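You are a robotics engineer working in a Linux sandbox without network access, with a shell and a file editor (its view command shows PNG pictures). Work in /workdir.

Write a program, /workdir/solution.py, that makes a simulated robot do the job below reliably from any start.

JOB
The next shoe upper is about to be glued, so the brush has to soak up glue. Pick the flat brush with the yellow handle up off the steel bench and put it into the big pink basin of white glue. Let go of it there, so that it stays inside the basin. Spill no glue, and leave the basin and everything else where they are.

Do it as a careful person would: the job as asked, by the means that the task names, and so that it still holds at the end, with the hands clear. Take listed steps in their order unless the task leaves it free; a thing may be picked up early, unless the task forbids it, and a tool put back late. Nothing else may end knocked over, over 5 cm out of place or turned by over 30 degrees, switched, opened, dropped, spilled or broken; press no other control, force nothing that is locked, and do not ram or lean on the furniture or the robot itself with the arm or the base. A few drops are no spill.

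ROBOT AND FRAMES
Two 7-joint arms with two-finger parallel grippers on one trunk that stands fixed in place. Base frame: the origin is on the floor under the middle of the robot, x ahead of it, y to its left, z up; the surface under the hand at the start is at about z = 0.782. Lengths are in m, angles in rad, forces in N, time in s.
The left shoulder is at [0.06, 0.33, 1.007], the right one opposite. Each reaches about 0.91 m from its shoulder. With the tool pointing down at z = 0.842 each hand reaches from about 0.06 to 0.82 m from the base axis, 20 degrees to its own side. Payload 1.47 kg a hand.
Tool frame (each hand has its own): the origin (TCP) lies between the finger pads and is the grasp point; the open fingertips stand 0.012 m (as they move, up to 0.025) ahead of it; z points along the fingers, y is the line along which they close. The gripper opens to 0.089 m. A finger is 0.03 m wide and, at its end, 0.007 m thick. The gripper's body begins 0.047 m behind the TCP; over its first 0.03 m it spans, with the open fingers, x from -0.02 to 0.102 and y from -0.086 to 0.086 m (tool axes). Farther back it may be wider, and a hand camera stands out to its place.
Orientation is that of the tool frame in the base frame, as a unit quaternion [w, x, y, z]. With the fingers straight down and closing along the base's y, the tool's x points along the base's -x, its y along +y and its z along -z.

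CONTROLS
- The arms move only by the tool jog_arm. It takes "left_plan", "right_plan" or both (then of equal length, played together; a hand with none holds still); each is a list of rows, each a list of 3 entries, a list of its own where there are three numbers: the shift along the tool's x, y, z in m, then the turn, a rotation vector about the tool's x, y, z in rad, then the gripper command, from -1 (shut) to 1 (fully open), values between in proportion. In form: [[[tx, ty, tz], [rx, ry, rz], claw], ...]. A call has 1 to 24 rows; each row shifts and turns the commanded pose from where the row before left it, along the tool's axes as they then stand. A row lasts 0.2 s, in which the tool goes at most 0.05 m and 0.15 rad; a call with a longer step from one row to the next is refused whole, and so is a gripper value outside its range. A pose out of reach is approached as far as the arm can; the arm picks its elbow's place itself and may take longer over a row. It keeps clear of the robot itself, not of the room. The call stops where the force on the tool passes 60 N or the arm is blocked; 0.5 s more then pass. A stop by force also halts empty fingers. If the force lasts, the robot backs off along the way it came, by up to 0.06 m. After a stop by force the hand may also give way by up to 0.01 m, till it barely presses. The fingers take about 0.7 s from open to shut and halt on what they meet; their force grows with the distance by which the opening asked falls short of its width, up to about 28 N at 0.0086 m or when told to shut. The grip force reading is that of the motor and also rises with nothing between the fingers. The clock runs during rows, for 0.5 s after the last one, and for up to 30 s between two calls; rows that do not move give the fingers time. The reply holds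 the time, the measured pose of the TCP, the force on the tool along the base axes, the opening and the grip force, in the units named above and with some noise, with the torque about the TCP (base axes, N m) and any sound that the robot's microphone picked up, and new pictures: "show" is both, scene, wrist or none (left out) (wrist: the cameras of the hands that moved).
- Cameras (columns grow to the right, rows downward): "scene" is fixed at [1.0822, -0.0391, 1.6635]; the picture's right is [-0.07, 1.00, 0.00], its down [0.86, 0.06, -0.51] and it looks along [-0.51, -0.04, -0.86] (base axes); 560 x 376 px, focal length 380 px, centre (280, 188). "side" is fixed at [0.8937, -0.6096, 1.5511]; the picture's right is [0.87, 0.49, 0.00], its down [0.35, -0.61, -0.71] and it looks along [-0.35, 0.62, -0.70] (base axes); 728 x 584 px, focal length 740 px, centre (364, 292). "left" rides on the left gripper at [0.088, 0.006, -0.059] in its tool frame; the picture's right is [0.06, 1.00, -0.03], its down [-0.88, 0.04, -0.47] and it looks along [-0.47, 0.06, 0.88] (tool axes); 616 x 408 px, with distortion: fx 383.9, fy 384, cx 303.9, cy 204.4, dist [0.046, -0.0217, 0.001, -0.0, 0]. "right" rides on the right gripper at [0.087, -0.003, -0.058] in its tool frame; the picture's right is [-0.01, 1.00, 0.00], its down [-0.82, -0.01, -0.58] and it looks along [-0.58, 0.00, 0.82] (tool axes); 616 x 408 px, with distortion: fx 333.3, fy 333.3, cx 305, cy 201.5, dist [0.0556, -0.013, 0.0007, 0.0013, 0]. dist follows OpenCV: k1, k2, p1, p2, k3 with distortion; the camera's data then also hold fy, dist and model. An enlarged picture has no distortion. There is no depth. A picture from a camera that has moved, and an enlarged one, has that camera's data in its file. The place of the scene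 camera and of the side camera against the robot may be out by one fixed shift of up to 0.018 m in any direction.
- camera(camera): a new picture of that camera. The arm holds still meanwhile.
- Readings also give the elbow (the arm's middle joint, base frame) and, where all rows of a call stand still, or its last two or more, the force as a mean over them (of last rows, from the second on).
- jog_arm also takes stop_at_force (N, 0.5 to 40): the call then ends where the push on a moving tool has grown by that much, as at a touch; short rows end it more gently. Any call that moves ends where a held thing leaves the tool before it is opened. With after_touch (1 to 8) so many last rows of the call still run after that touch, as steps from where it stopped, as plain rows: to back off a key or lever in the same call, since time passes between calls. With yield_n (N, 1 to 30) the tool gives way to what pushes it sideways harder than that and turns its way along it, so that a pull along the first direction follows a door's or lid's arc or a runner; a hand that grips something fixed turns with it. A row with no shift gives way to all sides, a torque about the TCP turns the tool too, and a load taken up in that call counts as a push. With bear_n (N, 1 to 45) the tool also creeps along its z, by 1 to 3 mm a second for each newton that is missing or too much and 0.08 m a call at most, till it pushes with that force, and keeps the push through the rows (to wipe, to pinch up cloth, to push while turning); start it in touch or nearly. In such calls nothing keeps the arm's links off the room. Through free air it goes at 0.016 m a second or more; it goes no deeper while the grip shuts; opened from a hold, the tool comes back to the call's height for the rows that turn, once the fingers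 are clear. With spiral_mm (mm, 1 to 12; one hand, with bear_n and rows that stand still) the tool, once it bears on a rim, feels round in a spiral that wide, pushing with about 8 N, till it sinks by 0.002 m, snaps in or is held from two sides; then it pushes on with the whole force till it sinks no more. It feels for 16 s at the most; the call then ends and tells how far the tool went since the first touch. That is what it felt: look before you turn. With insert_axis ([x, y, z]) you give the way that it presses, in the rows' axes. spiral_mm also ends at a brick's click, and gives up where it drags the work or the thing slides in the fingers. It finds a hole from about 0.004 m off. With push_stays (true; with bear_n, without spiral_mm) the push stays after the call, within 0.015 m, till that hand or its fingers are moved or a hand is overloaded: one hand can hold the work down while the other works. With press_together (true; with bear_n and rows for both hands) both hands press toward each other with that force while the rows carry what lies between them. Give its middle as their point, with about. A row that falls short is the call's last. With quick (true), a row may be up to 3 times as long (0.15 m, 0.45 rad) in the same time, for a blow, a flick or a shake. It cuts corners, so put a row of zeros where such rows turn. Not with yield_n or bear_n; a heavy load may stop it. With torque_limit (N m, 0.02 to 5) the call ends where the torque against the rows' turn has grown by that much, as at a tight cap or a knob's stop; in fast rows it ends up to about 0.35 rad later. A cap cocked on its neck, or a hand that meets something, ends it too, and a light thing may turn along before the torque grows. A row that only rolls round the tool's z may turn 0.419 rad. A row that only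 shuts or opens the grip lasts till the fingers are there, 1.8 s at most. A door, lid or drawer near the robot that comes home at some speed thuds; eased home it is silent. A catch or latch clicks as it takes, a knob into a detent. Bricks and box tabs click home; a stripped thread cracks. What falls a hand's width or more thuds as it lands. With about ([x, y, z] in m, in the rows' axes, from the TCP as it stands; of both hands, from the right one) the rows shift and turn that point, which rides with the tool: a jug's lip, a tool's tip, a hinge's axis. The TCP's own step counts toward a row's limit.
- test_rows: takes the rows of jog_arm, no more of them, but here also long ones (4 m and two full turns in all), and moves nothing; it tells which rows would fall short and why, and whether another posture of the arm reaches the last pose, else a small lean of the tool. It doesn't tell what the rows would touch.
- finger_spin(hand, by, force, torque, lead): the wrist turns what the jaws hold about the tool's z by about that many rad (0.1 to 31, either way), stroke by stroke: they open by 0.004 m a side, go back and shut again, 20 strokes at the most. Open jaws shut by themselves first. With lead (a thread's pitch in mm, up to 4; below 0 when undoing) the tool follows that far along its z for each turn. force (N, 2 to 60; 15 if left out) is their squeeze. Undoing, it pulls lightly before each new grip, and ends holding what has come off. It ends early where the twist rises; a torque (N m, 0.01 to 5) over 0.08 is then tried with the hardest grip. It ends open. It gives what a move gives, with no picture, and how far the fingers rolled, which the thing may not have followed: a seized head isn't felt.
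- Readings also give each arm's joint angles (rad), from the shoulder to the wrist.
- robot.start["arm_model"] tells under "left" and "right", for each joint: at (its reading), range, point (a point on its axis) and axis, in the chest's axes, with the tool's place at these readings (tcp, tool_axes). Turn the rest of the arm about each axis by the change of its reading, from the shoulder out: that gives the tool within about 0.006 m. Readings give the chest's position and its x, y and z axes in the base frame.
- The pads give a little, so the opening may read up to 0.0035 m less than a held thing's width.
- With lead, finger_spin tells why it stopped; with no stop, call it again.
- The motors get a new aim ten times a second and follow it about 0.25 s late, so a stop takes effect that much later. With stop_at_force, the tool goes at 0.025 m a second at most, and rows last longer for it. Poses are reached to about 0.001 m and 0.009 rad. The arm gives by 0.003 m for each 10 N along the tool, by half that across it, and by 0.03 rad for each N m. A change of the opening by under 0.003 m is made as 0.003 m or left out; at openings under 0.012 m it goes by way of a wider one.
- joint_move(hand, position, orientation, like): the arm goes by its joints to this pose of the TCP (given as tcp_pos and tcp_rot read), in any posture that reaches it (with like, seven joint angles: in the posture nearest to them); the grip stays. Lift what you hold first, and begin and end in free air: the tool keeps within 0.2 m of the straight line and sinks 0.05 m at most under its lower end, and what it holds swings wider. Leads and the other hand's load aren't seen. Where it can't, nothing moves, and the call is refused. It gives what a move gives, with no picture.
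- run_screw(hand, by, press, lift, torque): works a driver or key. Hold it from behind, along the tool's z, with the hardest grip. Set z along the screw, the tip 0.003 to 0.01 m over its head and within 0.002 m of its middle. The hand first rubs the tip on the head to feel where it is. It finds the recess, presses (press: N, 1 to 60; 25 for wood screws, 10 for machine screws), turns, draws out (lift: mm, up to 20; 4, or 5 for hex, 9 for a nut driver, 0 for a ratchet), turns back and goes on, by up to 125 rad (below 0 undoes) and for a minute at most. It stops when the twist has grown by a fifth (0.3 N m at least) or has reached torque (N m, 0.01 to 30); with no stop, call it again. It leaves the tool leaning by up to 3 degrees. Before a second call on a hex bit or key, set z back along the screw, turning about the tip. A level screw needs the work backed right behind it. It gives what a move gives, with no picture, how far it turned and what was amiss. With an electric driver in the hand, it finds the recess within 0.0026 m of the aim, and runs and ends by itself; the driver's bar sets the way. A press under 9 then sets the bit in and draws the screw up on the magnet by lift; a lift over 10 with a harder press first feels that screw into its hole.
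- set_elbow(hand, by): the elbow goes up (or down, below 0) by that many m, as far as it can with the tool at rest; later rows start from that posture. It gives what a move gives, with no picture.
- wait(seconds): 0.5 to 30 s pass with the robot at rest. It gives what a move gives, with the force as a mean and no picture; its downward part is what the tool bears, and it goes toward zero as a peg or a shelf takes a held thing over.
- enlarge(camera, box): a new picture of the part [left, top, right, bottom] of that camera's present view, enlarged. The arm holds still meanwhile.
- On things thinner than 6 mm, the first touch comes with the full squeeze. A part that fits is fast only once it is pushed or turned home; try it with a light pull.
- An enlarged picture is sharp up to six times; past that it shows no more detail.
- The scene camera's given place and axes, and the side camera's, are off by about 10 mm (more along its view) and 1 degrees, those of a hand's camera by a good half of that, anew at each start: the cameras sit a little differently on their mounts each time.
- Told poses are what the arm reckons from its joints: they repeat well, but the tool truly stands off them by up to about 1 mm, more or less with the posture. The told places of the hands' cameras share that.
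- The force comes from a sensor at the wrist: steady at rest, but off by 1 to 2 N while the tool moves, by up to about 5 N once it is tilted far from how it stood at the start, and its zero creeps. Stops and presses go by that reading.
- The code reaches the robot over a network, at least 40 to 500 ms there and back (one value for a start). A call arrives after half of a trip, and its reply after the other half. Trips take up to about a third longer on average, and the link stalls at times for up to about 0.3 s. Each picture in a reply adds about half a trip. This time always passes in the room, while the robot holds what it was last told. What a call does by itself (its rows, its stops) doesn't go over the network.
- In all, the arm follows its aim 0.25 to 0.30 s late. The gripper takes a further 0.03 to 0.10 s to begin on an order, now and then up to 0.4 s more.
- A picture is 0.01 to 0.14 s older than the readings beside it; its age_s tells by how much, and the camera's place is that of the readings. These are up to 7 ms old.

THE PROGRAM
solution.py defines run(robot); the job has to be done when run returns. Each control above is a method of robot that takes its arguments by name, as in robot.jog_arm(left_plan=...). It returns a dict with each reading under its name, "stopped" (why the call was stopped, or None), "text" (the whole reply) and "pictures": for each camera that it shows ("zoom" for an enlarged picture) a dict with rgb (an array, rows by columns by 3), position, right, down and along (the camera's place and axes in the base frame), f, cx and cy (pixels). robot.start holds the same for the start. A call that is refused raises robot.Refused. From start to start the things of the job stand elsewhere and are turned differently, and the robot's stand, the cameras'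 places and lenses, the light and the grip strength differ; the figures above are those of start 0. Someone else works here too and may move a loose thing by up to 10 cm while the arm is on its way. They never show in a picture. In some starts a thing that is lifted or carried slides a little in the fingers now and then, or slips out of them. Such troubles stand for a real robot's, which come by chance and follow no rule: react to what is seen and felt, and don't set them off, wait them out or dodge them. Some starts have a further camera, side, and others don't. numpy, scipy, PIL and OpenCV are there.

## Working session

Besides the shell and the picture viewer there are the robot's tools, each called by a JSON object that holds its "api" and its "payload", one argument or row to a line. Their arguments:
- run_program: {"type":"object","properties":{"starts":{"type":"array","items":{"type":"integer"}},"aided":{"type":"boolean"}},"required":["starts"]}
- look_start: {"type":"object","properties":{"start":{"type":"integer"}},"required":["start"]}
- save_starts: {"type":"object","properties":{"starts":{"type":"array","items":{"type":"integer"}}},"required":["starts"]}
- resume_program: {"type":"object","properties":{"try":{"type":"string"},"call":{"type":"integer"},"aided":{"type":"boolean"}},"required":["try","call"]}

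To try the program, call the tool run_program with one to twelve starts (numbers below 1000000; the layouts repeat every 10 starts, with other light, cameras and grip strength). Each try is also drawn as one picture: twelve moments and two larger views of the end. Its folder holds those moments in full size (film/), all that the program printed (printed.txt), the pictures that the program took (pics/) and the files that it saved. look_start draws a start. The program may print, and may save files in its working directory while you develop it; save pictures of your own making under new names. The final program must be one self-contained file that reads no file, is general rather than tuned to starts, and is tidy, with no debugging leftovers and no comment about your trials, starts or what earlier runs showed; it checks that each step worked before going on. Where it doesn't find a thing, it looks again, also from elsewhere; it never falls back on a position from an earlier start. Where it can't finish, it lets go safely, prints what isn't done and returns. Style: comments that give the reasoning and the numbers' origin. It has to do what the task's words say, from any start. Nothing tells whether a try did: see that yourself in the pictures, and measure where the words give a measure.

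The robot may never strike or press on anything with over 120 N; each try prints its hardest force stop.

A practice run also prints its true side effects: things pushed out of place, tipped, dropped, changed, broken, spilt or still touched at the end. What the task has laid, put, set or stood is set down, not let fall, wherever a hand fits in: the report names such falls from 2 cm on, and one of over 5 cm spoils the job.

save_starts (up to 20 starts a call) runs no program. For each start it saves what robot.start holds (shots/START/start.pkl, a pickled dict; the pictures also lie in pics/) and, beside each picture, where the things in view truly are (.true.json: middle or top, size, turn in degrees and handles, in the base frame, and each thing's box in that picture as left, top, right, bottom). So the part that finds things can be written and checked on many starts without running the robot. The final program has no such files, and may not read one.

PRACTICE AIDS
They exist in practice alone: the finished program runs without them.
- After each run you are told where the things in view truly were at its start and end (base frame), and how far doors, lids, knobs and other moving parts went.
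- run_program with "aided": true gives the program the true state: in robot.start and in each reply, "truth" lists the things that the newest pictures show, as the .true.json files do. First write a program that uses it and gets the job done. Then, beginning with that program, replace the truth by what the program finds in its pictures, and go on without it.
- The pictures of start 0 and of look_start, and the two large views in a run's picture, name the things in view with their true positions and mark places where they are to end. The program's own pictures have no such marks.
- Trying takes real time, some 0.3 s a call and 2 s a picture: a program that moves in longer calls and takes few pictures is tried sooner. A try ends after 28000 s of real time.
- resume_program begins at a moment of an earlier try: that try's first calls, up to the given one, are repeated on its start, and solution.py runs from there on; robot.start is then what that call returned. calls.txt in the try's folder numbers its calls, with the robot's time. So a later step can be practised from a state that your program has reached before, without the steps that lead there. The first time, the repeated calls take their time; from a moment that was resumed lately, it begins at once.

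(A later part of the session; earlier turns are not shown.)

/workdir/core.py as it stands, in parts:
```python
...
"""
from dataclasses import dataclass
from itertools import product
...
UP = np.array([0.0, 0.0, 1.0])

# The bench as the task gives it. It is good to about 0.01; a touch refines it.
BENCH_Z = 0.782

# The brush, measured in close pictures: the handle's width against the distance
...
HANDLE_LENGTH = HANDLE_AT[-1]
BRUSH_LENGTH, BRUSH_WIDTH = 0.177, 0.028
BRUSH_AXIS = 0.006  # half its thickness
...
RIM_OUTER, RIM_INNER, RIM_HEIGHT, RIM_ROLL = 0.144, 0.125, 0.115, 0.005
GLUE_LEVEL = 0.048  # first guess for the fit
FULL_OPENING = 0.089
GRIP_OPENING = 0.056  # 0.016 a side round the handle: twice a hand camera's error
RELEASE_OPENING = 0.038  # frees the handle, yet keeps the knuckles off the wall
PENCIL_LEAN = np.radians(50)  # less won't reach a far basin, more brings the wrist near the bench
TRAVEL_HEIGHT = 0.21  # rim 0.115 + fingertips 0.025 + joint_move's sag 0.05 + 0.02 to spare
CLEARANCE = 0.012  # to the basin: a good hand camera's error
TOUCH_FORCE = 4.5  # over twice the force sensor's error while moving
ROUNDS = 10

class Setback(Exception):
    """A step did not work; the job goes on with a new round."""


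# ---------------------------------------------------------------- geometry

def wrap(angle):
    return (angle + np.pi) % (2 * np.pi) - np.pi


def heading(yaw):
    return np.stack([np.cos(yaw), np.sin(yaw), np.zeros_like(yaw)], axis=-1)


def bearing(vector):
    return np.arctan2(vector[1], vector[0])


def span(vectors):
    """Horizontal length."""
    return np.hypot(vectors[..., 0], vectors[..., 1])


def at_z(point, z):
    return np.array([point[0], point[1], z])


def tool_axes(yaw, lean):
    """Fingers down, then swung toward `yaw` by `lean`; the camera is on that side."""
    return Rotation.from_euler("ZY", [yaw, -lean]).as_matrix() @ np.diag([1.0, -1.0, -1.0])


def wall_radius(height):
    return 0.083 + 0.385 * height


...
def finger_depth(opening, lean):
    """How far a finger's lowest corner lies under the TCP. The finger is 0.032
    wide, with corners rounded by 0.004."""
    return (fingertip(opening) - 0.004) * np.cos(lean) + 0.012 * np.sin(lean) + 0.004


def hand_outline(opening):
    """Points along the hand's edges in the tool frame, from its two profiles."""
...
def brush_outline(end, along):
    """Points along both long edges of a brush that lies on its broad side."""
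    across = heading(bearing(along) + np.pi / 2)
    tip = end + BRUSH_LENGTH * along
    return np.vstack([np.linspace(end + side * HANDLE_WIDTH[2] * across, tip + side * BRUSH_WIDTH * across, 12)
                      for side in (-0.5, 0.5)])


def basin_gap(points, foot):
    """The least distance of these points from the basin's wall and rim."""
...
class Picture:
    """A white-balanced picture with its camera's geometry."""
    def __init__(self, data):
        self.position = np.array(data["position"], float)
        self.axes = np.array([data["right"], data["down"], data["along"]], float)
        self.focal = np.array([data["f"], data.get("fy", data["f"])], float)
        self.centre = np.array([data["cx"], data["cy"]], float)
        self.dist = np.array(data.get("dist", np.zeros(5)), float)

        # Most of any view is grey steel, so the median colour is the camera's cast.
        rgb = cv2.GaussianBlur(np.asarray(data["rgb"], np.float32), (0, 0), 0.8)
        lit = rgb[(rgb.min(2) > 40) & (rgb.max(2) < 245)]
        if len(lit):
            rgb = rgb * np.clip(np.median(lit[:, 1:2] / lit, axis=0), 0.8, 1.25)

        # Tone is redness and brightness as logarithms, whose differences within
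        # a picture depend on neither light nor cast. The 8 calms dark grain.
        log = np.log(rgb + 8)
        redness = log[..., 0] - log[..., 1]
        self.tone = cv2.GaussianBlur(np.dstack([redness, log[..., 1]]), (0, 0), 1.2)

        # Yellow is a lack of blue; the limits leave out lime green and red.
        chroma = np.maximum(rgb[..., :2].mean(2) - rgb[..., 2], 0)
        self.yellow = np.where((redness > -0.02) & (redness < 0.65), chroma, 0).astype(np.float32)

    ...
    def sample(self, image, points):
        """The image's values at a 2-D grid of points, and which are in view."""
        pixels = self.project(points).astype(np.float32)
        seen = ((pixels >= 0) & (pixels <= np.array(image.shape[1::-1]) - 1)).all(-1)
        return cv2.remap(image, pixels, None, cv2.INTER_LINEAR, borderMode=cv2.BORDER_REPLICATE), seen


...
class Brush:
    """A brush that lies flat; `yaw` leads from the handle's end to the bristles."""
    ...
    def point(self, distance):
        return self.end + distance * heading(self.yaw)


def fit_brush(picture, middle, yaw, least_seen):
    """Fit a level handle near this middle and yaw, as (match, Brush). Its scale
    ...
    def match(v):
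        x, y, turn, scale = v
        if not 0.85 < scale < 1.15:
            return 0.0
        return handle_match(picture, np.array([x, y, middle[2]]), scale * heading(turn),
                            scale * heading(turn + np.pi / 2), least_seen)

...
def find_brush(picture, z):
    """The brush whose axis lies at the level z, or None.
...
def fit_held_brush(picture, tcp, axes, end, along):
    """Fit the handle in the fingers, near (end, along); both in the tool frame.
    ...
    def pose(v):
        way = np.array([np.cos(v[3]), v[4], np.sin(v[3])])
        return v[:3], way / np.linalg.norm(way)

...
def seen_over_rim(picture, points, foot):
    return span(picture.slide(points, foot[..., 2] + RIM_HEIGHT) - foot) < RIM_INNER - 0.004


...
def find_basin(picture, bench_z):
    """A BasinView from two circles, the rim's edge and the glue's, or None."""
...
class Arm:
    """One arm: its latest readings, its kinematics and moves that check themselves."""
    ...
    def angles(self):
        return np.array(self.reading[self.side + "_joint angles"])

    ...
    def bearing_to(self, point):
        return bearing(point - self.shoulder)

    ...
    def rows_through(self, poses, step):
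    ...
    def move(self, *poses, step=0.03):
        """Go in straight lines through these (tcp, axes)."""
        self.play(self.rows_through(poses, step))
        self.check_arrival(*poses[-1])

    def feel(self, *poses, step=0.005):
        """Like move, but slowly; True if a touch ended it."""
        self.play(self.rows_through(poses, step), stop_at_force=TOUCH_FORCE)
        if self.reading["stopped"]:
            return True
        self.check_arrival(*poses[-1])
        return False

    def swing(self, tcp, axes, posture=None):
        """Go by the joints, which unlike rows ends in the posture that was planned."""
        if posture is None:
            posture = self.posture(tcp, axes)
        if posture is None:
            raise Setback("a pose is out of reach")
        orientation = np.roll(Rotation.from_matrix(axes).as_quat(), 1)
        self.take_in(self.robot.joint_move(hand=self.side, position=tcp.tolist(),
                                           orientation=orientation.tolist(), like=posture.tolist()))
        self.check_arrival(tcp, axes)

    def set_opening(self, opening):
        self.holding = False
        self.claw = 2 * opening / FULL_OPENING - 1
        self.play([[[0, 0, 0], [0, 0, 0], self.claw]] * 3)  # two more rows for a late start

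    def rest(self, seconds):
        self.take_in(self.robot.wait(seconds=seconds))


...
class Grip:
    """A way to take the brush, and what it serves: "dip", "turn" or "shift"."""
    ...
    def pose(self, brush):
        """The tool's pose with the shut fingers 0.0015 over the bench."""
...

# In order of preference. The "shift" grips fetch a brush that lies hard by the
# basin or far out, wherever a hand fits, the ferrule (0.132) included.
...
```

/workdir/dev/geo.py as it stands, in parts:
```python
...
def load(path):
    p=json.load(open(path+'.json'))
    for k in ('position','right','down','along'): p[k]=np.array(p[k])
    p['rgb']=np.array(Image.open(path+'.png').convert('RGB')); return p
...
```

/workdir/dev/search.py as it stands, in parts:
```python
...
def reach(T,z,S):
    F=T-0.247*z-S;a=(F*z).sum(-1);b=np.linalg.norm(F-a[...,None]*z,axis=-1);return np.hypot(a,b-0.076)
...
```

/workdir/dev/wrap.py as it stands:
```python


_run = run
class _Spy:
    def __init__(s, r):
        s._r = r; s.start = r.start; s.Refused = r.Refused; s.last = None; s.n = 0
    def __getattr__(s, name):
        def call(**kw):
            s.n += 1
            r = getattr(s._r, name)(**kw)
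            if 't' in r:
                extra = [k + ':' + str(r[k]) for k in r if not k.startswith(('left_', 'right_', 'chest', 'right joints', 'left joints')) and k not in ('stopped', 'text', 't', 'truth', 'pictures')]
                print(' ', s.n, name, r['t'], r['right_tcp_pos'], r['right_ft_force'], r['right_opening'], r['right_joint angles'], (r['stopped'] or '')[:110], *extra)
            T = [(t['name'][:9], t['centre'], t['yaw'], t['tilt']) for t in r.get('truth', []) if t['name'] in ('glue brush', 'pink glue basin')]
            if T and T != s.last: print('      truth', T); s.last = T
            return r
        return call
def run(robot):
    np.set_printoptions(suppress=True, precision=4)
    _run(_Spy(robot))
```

{"api": "resume_program", "payload": {
  "try": "007_start1",
  "call": 19,
  "aided": true
}}

```text
start 1: the program ran to its end; ended at 86 s after 17 calls; force stops 0; side effects: none; picture: runs/009_start1/film.png
truly, at the start (base frame, m): glue brush middle [0.541, -0.003, 0.78], turned 23.0 degrees; pink glue basin middle [0.887, -0.073, 0.831], turned -91.0 degrees
truly, at the end (base frame, m): glue brush middle [0.541, -0.003, 0.78], turned 23.0 degrees; pink glue basin middle [0.887, -0.073, 0.831], turned -91.0 degrees; open upper on the side table middle [0.539, 0.329, 0.795]
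[ 1.138  0.002 -0.188  2.297  1.682 -0.417 -1.318]
(0.3, 0, 50) ok [ 0.298 -0.014  0.002  2.466  0.005 -0.183 -0.004] [ 0.862 -0.014 -0.494  2.452  0.335 -0.178 -0.29 ] 41.5
      back ok [ 1.138  0.002 -0.188  2.297  1.682 -0.417 -1.318] [ 1.045  0.002 -0.096  2.3    1.677 -0.419 -1.307] 44.1
(0.3, 0, 50) ok [ 0.298 -0.014  0.002  2.466  0.005 -0.183 -0.004] [ 0.787 -0.016 -0.44   2.461  0.232 -0.182 -0.201] 47.1
      back ok [ 1.138  0.002 -0.188  2.297  1.682 -0.417 -1.318] [ 0.986  0.002 -0.038  2.288  1.71  -0.414 -1.349] 49.9
(0.27, 0, 50) ok [ 0.302  0.075 -0.003  2.358  0.001 -0.163 -0.001] [ 0.258  0.08   0.115  2.342  0.384 -0.166 -0.342] 53.0
      back ok [ 1.138  0.002 -0.188  2.297  1.682 -0.417 -1.318] [ 0.864  0.003  0.089  2.293  1.689 -0.421 -1.325] 55.6
(0.33, 0, 50) ok [ 0.298 -0.107  0.002  2.571  0.001 -0.194 -0.001] [ 0.52  -0.105 -0.138  2.559  0.374 -0.197 -0.325] 58.6
      back ok [ 1.138  0.002 -0.188  2.297  1.682 -0.417 -1.318] [ 0.993  0.003 -0.04   2.295  1.684 -0.426 -1.314] 61.2
(0.3, -0.03, 50) ok [ 0.3    0.061 -0.     2.487  0.002 -0.278 -0.001] [ 0.41   0.065 -0.127  2.485 -0.068 -0.281  0.059] 64.2
      back ok [ 1.138  0.002 -0.188  2.297  1.682 -0.417 -1.318] [ 0.979  0.003 -0.028  2.293  1.691 -0.419 -1.33 ] 67.3
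(0.3, 0.05, 50) ok [ 0.298 -0.117  0.001  2.411 -0.001 -0.024  0.001] [ 0.302 -0.115  0.005  2.41   0.061 -0.023 -0.056] 70.3
      back ok [ 1.138  0.002 -0.188  2.297  1.682 -0.417 -1.318] [ 0.703  0.003  0.248  2.295  1.684 -0.421 -1.319] 73.4
(0.3, 0, 40) ok [ 0.299 -0.031  0.     2.35  -0.001  0.126  0.001] [ 0.267 -0.03   0.033  2.349  0.009  0.122 -0.009] 76.4
      back ok [ 1.138  0.002 -0.188  2.297  1.682 -0.417 -1.318] [ 0.614  0.     0.335  2.302  1.67  -0.415 -1.307] 79.5
(0.24, 0, 50) ok [ 0.301  0.162 -0.002  2.245  0.    -0.137  0.   ] [ 0.316  0.164 -0.031  2.244 -0.077 -0.138  0.073] 82.6
      back ok [ 1.138  0.002 -0.188  2.297  1.682 -0.417 -1.318] [ 1.047  0.    -0.098  2.299  1.682 -0.419 -1.319] 85.6
```

```bash
cd /workdir; python3 - <<'E'
s=open('core.py').read()
def rep(a,b):
    global s
    assert s.count(a)==1,(s.count(a),a)
    s=s.replace(a,b)
rep('''        if len(lit):
            rgb = rgb * np.clip(np.median(lit[:, 1:2] / lit, axis=0), 0.8, 1.25)
''','''        if len(lit):
            gains = np.clip(np.median(lit[:, 1:2] / lit, axis=0), 0.8, 1.25)
            rgb = np.minimum(rgb * gains, 255 * gains.min())  # burnt-out glare stays white
''')
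rep("if not 0.85 < scale < 1.15:","if not 0.8 < scale < 1.22:")
rep('''    def swing(self, tcp, axes, posture=None):
        """Go by the joints, which unlike rows ends in the posture that was planned."""
        if posture is None:
            posture = self.posture(tcp, axes)
        if posture is None:
            raise Setback("a pose is out of reach")
''','''    def can_follow(self, *poses):
        reply = self.robot.test_rows(**{self.side + "_plan": self.rows_through(poses, 0.04)})
        return "would fall short" not in reply["text"]

    def swing(self, tcp, axes, posture):
        """Go by the joints, which unlike rows ends in the posture that was planned."""
''')
s=s[:s.index('# In order of preference.')]+'''# In order of preference; the first two close on the handle's belly. The "shift"
# grips fetch a brush that lies hard by the basin or far out, wherever a hand
# fits, the ferrule (0.132) included.
GRIPS = ([Grip("dip", 0.038, PENCIL_LEAN)]
         + [Grip("turn", at) for at in (0.045, 0.020, 0.090)]
         + [Grip("shift", at, lean, facing, sidestep) for sidestep, lean, facing, at in product(
             (0.0, SIDESTEP), (0.0, PENCIL_LEAN / 2, PENCIL_LEAN), (0.0, np.pi), (0.045, 0.015, 0.090, 0.132))])


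class Job:
    def __init__(self, robot):
        self.robot = robot
        self.arm = Arm(robot, "right")  # the bench stands on the robot's right
        self.other_arm = Arm(robot, "left")
        self.fixed_cameras = [name for name in ("scene", "side") if name in robot.start["pictures"]]
        camera = robot.start["pictures"][self.arm.side]
        self.camera_place = self.arm.axes.T @ (camera["position"] - self.arm.tcp)
        self.camera_sight = self.arm.axes.T @ camera["along"]

        self.bench_z = BENCH_Z
        self.basin_view = None  # from the hand's camera, at the last survey
        self.basin_marks = {}  # where the fixed cameras saw the basin then
        self.basin_shift = np.zeros(3)  # how far it has been moved since
        self.pick_z = None  # the TCP's level when it took the brush
        self.failed_grips = []
        self.carried = False  # whether the brush has been on its way into the basin

    @property
    def basin(self):
        """The middle of the basin's foot."""
        return self.basin_view.foot(self.bench_z) + self.basin_shift

    @property
    def aim(self):
        return self.arm.bearing_to(self.basin)

    @property
    def work_spot(self):
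        """Where the brush is brought: between shoulder and basin, so well on the
        bench, and 0.3 from the basin, so that brush and hand (0.14 round the
        grip) can turn clear of its rim."""
        return self.basin - 0.3 * heading(self.aim)

    # Getting clear

    def park_other_arm(self):
        """Swing it about its shoulder until it points out to its own side."""
        other = self.other_arm
        turn = np.radians(20) - other.bearing_to(other.tcp)
        if turn > 0.1:
            posture = other.angles
            posture[0] += turn * other.model_axes[0, 2]
            other.swing(*other.forward(posture)[:2], posture)

    def rise(self):
        """Bring the hand up to travel height from wherever a step has left it."""
        arm, z = self.arm, self.bench_z + TRAVEL_HEIGHT
        place, axes, poses = arm.tcp, arm.axes, []
        if place[2] > z - 0.01:
            return
        if self.basin_view:
            distance = span(place - self.basin)
            if distance < wall_radius(GLUE_LEVEL):  # in the basin: only a slanted hand reaches up from there
                axes = tool_axes(self.aim, PENCIL_LEAN)
            elif distance < RIM_OUTER + 0.1 and place[2] < self.bench_z + RIM_HEIGHT:  # perhaps under the rim
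                lifted = place + HOVER * UP
                place = lifted + SIDESTEP * heading(bearing(place - self.basin))
                poses = [(lifted, axes), (place, axes)]
        arm.move(*poses, (self.above(place, axes), axes))

    def above(self, tcp, axes):
        """The place at travel height over a pose. The arm reaches up to 0.05 less
        far there, so a far one is drawn in by that."""
        top = at_z(tcp, self.bench_z + TRAVEL_HEIGHT)
        if self.arm.posture(top, axes) is None:
            top -= 0.05 * heading(self.arm.bearing_to(top))
        return top

    # Looking

    def picture(self, camera):
        return Picture(self.robot.camera(camera=camera)["pictures"][camera])

    def look_at(self, target):
        """A picture from 0.45 off, where the view is some 0.7 by 0.5 wide. The
        camera looks back by about 30 degrees, so with a lean of 40 it looks
        nearly straight down; far targets take more lean, near ones less."""
        for lean in np.radians((40, 50, 60, 25, 10)):
            axes = tool_axes(self.arm.bearing_to(target), lean)
            tcp = target - axes @ (self.camera_place + 0.45 * self.camera_sight)
            posture = self.arm.posture(tcp, axes)
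            if posture is not None:
                with suppress(self.robot.Refused):
                    self.arm.swing(tcp, axes, posture)
                    break
        return self.picture(self.arm.side)

    def bench_sweep(self):
        """Targets whose views together cover the bench within reach."""
        return [at_z(self.arm.shoulder + distance * heading(np.radians(angle)), self.bench_z)
                for distance, angle in ((0.75, 25), (0.75, -10), (0.5, -20), (0.35, 15), (0.5, 50))]

    def basin_in_fixed_cameras(self):
        views = {name: find_basin(self.picture(name), BENCH_Z) for name in self.fixed_cameras}
        return {name: view.foot(BENCH_Z) for name, view in views.items() if view}

    def survey_basin(self):
        """The fixed cameras, some centimetres off at their range, only tell the
        hand's camera where to look."""
        marks = self.basin_in_fixed_cameras()
        hints = list(marks.values()) + ([self.basin] if self.basin_view else [])
        for target in hints + self.bench_sweep():
            view = find_basin(self.look_at(target + GLUE_LEVEL * UP), self.bench_z)
            if view:
                self.basin_view, self.basin_marks, self.basin_shift = view, marks, np.zeros(3)
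                return
        raise NotFound("the basin is not to be seen")

    def follow_basin(self):
        """True if the basin has been moved. A fixed camera's error drops out of the
        difference of two of its pictures, which is good to about 0.002."""
        now = self.basin_in_fixed_cameras()
        shifts = [now[name] - mark for name, mark in self.basin_marks.items() if name in now]
        print("SHIFT", shifts)
        if not shifts or min(span(shift - self.basin_shift) for shift in shifts) < 0.008:
            return False
        self.basin_shift = np.mean(shifts, axis=0)
        return True

    def brush_in_basin(self):
        """Whether the last survey shows the handle on the glue."""
        picture, level = self.basin_view.picture, self.basin_view.glue_level
        x, y = np.meshgrid(*[np.arange(-0.1, 0.1, 0.002)] * 2)
        grid = self.basin + np.dstack([x, y, np.full_like(x, level)])
        yellow, seen = picture.sample(picture.yellow, grid)
        seen &= (np.hypot(x, y) < wall_radius(level) - 0.005) & seen_over_rim(picture, grid, self.basin)
        print("AREA", [(yellow[seen] > np.median(yellow[seen]) + t).sum() * 0.04 for t in (15, 20, 25, 35)])
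        # The handle covers 22 cm2; wet with glue, a fifth of that will do.
        return (yellow[seen] > np.median(yellow[seen]) + 25).sum() * 0.002 ** 2 > 4e-4

    def survey_brush(self):
        """Look before the basin, then where other cameras see a brush, then all over."""
        z = self.bench_z + BRUSH_AXIS

        def targets():
            yield self.work_spot
            for name in self.fixed_cameras:
                hint = find_brush(self.picture(name), z)
                if hint:
                    yield hint.point(HANDLE_LENGTH / 2)
            yield from self.bench_sweep()

        for target in targets():
            brush = find_brush(self.look_at(target), z)
            if brush:
                return brush
        raise NotFound("the brush is not to be seen")

    def look_again(self, brush):
        """The brush from close by, if it still lies under the fingers: within their
        play across it, and within half the belly's length along it."""
        middle = brush.point(HANDLE_LENGTH / 2)
        match, now = fit_brush(self.picture(self.arm.side), middle, brush.yaw, 0.4)
        offset = now.point(HANDLE_LENGTH / 2) - middle
        print("AGAIN", match, offset @ heading(brush.yaw), offset @ heading(brush.yaw + np.pi / 2), wrap(now.yaw - brush.yaw))
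        if (match < 0.8 or abs(offset @ heading(brush.yaw)) > 0.025
                or abs(offset @ heading(brush.yaw + np.pi / 2)) > 0.016 or abs(wrap(now.yaw - brush.yaw)) > 0.15):
            raise Setback("the brush is no longer where it lay")
        return now

    # Taking the brush

    def plan_grip(self, grip, brush):
        """The TCP's way from travel height to just over the brush, and the posture
        to begin it in; None if this grip won't do."""
        arm = self.arm
        tcp, axes = grip.pose(brush)
        skew = abs(wrap(brush.yaw + grip.facing - arm.bearing_to(tcp)))
        # A slanted hand's wrist is low, so it has to come from the robot's side,
        # where the bench is bare. The dip needs the arm nearly in one plane.
        if grip.lean and skew > np.radians(30 if grip.use == "dip" else 110):
            return None
        if span(tcp - self.basin) < RIM_INNER:  # that would be in the glue
            return None
        hover = tcp + HOVER * UP
        aside = hover + grip.sidestep * heading(bearing(tcp - self.basin))
        way = [self.above(aside, axes), aside, hover]
        path = np.vstack([np.linspace(a, b, 20) for a, b in zip(way, way[1:] + [tcp])])
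        if basin_gap(path[:, None] + hand_outline(GRIP_OPENING) @ axes.T, self.basin) < CLEARANCE:
            return None
        # Solved from the bench upward, so that rows lead back down to a good posture.
        posture = None
        for place in (tcp, aside, (aside + way[0]) / 2, way[0]):
            posture = arm.posture(place, axes, posture)
            if posture is None:
                return None
        return way, posture

    def choose_grip(self, brush):
        """The first grip that fits; one that has failed twice goes to the back."""
        for grip in sorted(GRIPS, key=lambda g: self.failed_grips.count(g) // 2):
            plan = self.plan_grip(grip, brush)
            if plan:
                return grip, plan
        raise NotFound("the brush lies where the hand cannot take it")

    def take(self, grip, brush, way, posture):
        """Shut the fingers on the brush. Gives the brush as it then lay."""
        arm = self.arm
        _, axes = grip.pose(brush)
        arm.swing(way[0], axes, posture)
        arm.set_opening(GRIP_OPENING)
        if self.follow_basin():
            raise Setback("the basin has been moved")
        if arm.feel(*[(place, axes) for place in way[1:]]):
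            raise Setback("the hand met something on its way down")

        # The handle is only 0.012 thick, so the bench is found by touch.
        brush = self.look_again(brush)
        tcp, axes = grip.pose(brush)
        arm.move((at_z(tcp, arm.tcp[2]), axes))
        depth = finger_depth(arm.opening, grip.lean)
        if not arm.feel((at_z(tcp, BENCH_Z - BENCH_PLAY + depth), axes), step=0.002):
            raise Setback("the fingers did not find the bench")
        if arm.tcp[2] - depth > BENCH_Z + BENCH_PLAY:
            raise Setback("the fingers touched something other than the bench")
        self.bench_z = arm.tcp[2] - depth
        brush = Brush(at_z(brush.end, self.bench_z + BRUSH_AXIS), brush.yaw)
        arm.move(grip.pose(brush))

        brush = self.look_again(brush)
        arm.set_opening(0)
        if not 0.009 < arm.opening < 0.033:  # from waist to ferrule, with the pads' give
            raise Setback("the fingers missed the brush")
        arm.holding, self.pick_z = True, arm.tcp[2]
        return brush

    def bring_to_spot(self, grip):
        """Carry the brush to the work spot, only 0.012 up so that a slip does no
        harm, and point it at the basin unless the grip is just for a shift."""
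        arm = self.arm
        axes, forward = arm.axes, heading(self.aim)
        start, spot = (at_z(place, self.pick_z + 0.012) for place in (arm.tcp, self.work_spot))
        # Straight back first: that leads away from the basin and what stands beside it.
        corner = start - max((start - spot) @ forward, 0) * forward
        poses = [(start, axes), (corner, axes), (spot, axes)]
        if grip.use != "shift":
            # Of the two ways round, take the one that unwinds the wrist.
            yaw = bearing(axes[:, 0])
            unwind = -arm.angles[6] * arm.forward(arm.angles)[3][6, 2]
            turn = unwind + wrap(self.aim - yaw - unwind)
            poses += [(spot, tool_axes(yaw + share * turn, grip.lean)) for share in (0.5, 1)]
        arm.move(*poses, step=0.02)

    def set_down(self):
        """Lower the held brush to the level it was taken at, and let go."""
        arm = self.arm
        arm.feel((at_z(arm.tcp, self.pick_z), arm.axes), step=0.003)
        arm.set_opening(GRIP_OPENING)

    # Dipping it

    def plan_dip(self, end, along):
        """The pose in which to let go of a brush held at (end, along), tool frame.

        Its middle is then 0.008 over the glue, hardly above where it floats, or as
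        much higher as keeps the fingers 0.015 over it. A steep brush brings the
        hand clear of the rim but costs reach: take the best that is in reach.
        """
        glue_z = self.bench_z + self.basin_view.glue_level
        hand = hand_outline(RELEASE_OPENING)
        options = []
        for slope, short in product(np.radians(np.arange(6, 23, 2)), np.arange(0, 0.017, 0.004)):
            axes = tool_axes(self.aim, np.arctan2(along[2], along[0]) - slope)
            middle = at_z(self.basin - short * heading(self.aim), glue_z + 0.008)
            tcp = middle - axes @ (end + along * BRUSH_LENGTH / 2)
            tcp[2] = max(tcp[2], glue_z + 0.015 - (hand @ axes[2]).min())
            # The light brush may graze the wall; the hand must not.
            gap = min(basin_gap(tcp + hand @ axes.T, self.basin),
                      basin_gap(brush_outline(tcp + axes @ end, axes @ along), self.basin) + 0.008)
            options.append((gap, tcp, axes))
        for gap, tcp, axes in sorted(options, key=lambda option: -option[0]):
            if gap > CLEARANCE / 2 and self.arm.posture(tcp, axes) is not None:
                print("DIP", gap, tcp, np.degrees(np.arccos(-axes[2, 2])))
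                return tcp, axes
        raise Setback("the basin is out of reach")

    def lift(self, grip, brush):
        """Raise the brush over the work spot to above the rim. Gives how it sits
        in the fingers then, as (end, along) in the tool frame."""
        arm = self.arm
        in_plane = np.array([1, 0, 1])  # the pads have centred it
        end = arm.axes.T @ (brush.end - arm.tcp) * in_plane
        along = np.array([np.cos(grip.lean), 0, np.sin(grip.lean)])
        before = fit_held_brush(self.picture(arm.side), arm.tcp, arm.axes, end, along)
        self.bring_to_spot(grip)
        arm.move((at_z(arm.tcp, self.pick_z + RIM_HEIGHT + OVER_RIM), arm.axes), step=0.025)
        self.follow_basin()
        if before:
            # Only the change between the two pictures counts: it is free of the camera's error.
            now = fit_held_brush(self.picture(arm.side), arm.tcp, arm.axes, *before)
            print("HELD", end, along, before, now)
            if not now or now[1] @ before[1] < np.cos(np.radians(20)) or np.linalg.norm(now[0] - before[0]) > 0.025:
                raise Setback("the brush has slid too far in the fingers")
            end = end + (now[0] - before[0]) * in_plane
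            along = along + (now[1] - before[1]) * in_plane
        return end, along / np.linalg.norm(along)

    def dip(self, end, along):
        """Carry the brush level over the rim, tip its bristles into the glue, let
        go and come back out the same way."""
        arm = self.arm
        tcp, axes = self.plan_dip(end, along)
        level = tool_axes(self.aim, np.arctan2(along[2], along[0]))
        gate = (at_z(self.work_spot, arm.tcp[2]), level)
        over = (at_z(tcp, arm.tcp[2]), level)
        near = (tcp + 0.03 * UP, axes)
        if not arm.can_follow(gate, over, near, (tcp, axes)):
            raise Setback("the arm's posture does not lead into the basin")
        self.carried = True
        arm.move(gate, over, near, step=0.025)
        if arm.feel((tcp, axes)) and arm.tcp[2] > tcp[2] + 0.01:
            raise Setback("the hand met something in the basin")
        arm.set_opening(RELEASE_OPENING)
        arm.rest(1.0)  # the handle sinks clear of the fingers
        arm.move(near, over, gate, step=0.02)

    # The whole

    def free_hand(self):
        """End with an open, empty hand at travel height. A brush that a setback has
        left in it goes back on the bench first."""
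        arm = self.arm
        if arm.holding:
            if arm.tcp[2] > self.pick_z + GLUE_LEVEL:  # too high for a carry along the bench
                self.rise()
                arm.move((at_z(self.work_spot, arm.tcp[2]), tool_axes(self.aim, PENCIL_LEAN)), step=0.02)
            self.set_down()
        self.rise()
        arm.set_opening(FULL_OPENING)

    def verify(self):
        """Survey the basin; True if the brush lies in it, and then draw back."""
        self.free_hand()
        with suppress(Setback, self.robot.Refused):  # the arms keep clear of each other anyway
            self.park_other_arm()
        self.survey_basin()
        if not (self.carried and self.brush_in_basin()):
            return False
        self.look_at(self.work_spot)
        return True

    def advance(self):
        """Take the brush, and either dip it or lay it ready for that."""
        brush = self.survey_brush()
        grip, plan = self.choose_grip(brush)
        self.failed_grips.append(grip)
        print("GRIP", grip, brush, self.basin, self.basin_view.glue_level)
        brush = self.take(grip, brush, *plan)
        print("TOOK", brush, self.bench_z, self.basin)
        if grip.use == "dip":
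            self.dip(*self.lift(grip, brush))
        else:
            self.bring_to_spot(grip)
            self.set_down()
        self.failed_grips.clear()


def run(robot):
    job = Job(robot)
    misses, trouble = 0, "the rounds ran out"
    for rounds_left in range(ROUNDS, -1, -1):
        try:
            if job.verify():
                print("Done: the brush lies in the basin's glue.")
                return
            if rounds_left:
                job.advance()
        except (Setback, robot.Refused) as setback:
            trouble = str(setback)
            print("Setback:", trouble)
            misses += isinstance(setback, NotFound)
            if misses == 3:  # each was a search from all sides
                break
    with suppress(Setback, robot.Refused):
        job.free_hand()
    print(f"Not done: the brush was not seen in the basin ({trouble}).")
'''
rep('''from dataclasses''','''from contextlib import suppress
from dataclasses''')
rep('''# The bench as the task gives it. It is good to about 0.01; a touch refines it.
BENCH_Z = 0.782
''','''# The bench as the task gives it, and twice the 0.01 by which the robot's stand
# varies. A touch finds the true level.
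BENCH_Z, BENCH_PLAY = 0.782, 0.020
''')
rep('''CLEARANCE = 0.012''','''HOVER = 0.028  # over a grip: the brush's thickness, the stand's 0.01 and a little air
OVER_RIM = 0.025  # under the carried brush: its tip may droop by 10 degrees
SIDESTEP = 0.06  # the rim's overhang
CLEARANCE = 0.012''')
rep('''new round."""

''','''new round."""


class NotFound(Setback):
    """A whole search, for a thing or for a grip, came to nothing."""

''')
rep("ROUNDS = 10","ROUNDS = 12  # two at most when all goes well")
open('core.py','w').write(s)
E
cat > dev/cover.py <<'E'
import sys,pickle,time,collections; sys.path.insert(0,'.')
import numpy as np, core
from core import *
class R: start=pickle.load(open('shots/1/start.pkl','rb'))
class V:
    glue_level=0.048
    def __init__(s,c): s.c=c
    def foot(s,z): return at_z(s.c,z)
L=[((.506,-.178,139),(.832,-.035)),((.541,-.003,23),(.887,-.073)),((.652,-.27,-78),(.861,-.127)),((.557,-.215,138),(.842,-.127)),((.605,-.329,28),(.81,-.106)),((.531,-.153,169),(.841,-.087)),((.63,-.196,102),(.856,-.056)),((.633,-.046,106),(.87,.005)),((.549,.021,-80),(.896,.004)),((.599,.044,-64),(.827,-.012))]
j=Job(R); rng=np.random.default_rng(0); C=collections.Counter()
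def tryit(c,yaw,B):
    j.basin_view=V(B); b=Brush(at_z(c,0.788)-0.0885*heading(yaw),yaw)
    if span(brush_outline(b.end,heading(yaw))-j.basin).min()<0.095: return 'x'
    try: return j.choose_grip(b)[0]
    except Setback: return None
for b,B in L: print(tryit(b[:2],np.radians(b[2]),B))
t=time.time()
for k in range(400):
    b,B=L[k%10]; c=np.array(b[:2])+rng.uniform(0.03,0.1)*heading(rng.uniform(0,7))[:2]; yaw=rng.uniform(-np.pi,np.pi)
    g=tryit(c,yaw,B)
    if g=='x': continue
    C[(g.use,round(g.lean,1),g.sidestep) if g else None]+=1
    if not g: print('none',c.round(2),round(np.degrees(yaw)),B,span(c-B).round(3))
print(C,time.time()-t)
for D in(0.74,0.78,0.83,0.87,0.9,0.92,0.93,0.95):
    j.basin_view=V(j.arm.shoulder+D*heading(0.33)); b=Brush(at_z(j.work_spot,0.788)-0.045*heading(.33),.33); g=j.choose_grip(b)[0]; t,a=g.pose(b); print(D,g.use,end=' ')
    try: j.plan_dip(a.T@(b.end-t),a.T@heading(.33))
    except Setback as e: print(e)
E
python3 dev/cover.py; cat core.py dev/wrap.py > solution.py
```

```text
Grip(use='turn', at=0.045, lean=0.0, facing=0.0, sidestep=0.0)
Grip(use='dip', at=0.038, lean=np.float64(0.8726646259971648), facing=0.0, sidestep=0.0)
Grip(use='turn', at=0.045, lean=0.0, facing=0.0, sidestep=0.0)
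Grip(use='turn', at=0.045, lean=0.0, facing=0.0, sidestep=0.0)
Grip(use='turn', at=0.045, lean=0.0, facing=0.0, sidestep=0.0)
Grip(use='turn', at=0.045, lean=0.0, facing=0.0, sidestep=0.0)
Grip(use='turn', at=0.045, lean=0.0, facing=0.0, sidestep=0.0)
Grip(use='turn', at=0.045, lean=0.0, facing=0.0, sidestep=0.0)
Grip(use='turn', at=0.045, lean=0.0, facing=0.0, sidestep=0.0)
Grip(use='turn', at=0.045, lean=0.0, facing=0.0, sidestep=0.0)
none [0.69 0.06] 89 (0.827, -0.012) 0.152
none [ 0.72 -0.02] -86 (0.87, 0.005) 0.152
none [0.65 0.04] -84 (0.827, -0.012) 0.184
none [0.65 0.05] 91 (0.827, -0.012) 0.185
Counter({('turn', 0.0, 0.0): 298, ('dip', np.float64(0.9), 0.0): 52, ('shift', 0.0, 0.0): 29, ('shift', np.float64(0.4), 0.0): 5, ('shift', np.float64(0.9), 0.06): 4, None: 4, ('shift', np.float64(0.4), 0.06): 1, ('shift', np.float64(0.9), 0.0): 1}) 13.674672603607178
0.74 dip DIP 0.023331711540522188 [ 0.70868644 -0.1077165   0.88057941] 28.000000000000007
0.78 dip DIP 0.023331711540522278 [ 0.74652813 -0.09475478  0.88057941] 28.000000000000007
0.83 dip DIP 0.023331711540522278 [ 0.79383025 -0.07855263  0.88057941] 28.000000000000007
0.87 dip DIP 0.02333171154052229 [ 0.83167194 -0.06559091  0.88057941] 28.000000000000007
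0.9 dip DIP 0.014867208942897451 [ 0.85608228 -0.05722976  0.87551203] 34.00000000000001
0.92 dip DIP 0.010344271528226087 [ 0.87809693 -0.04968919  0.87360345] 42.00000000000001
0.93 dip the basin is out of reach
0.95 dip the basin is out of reach
```

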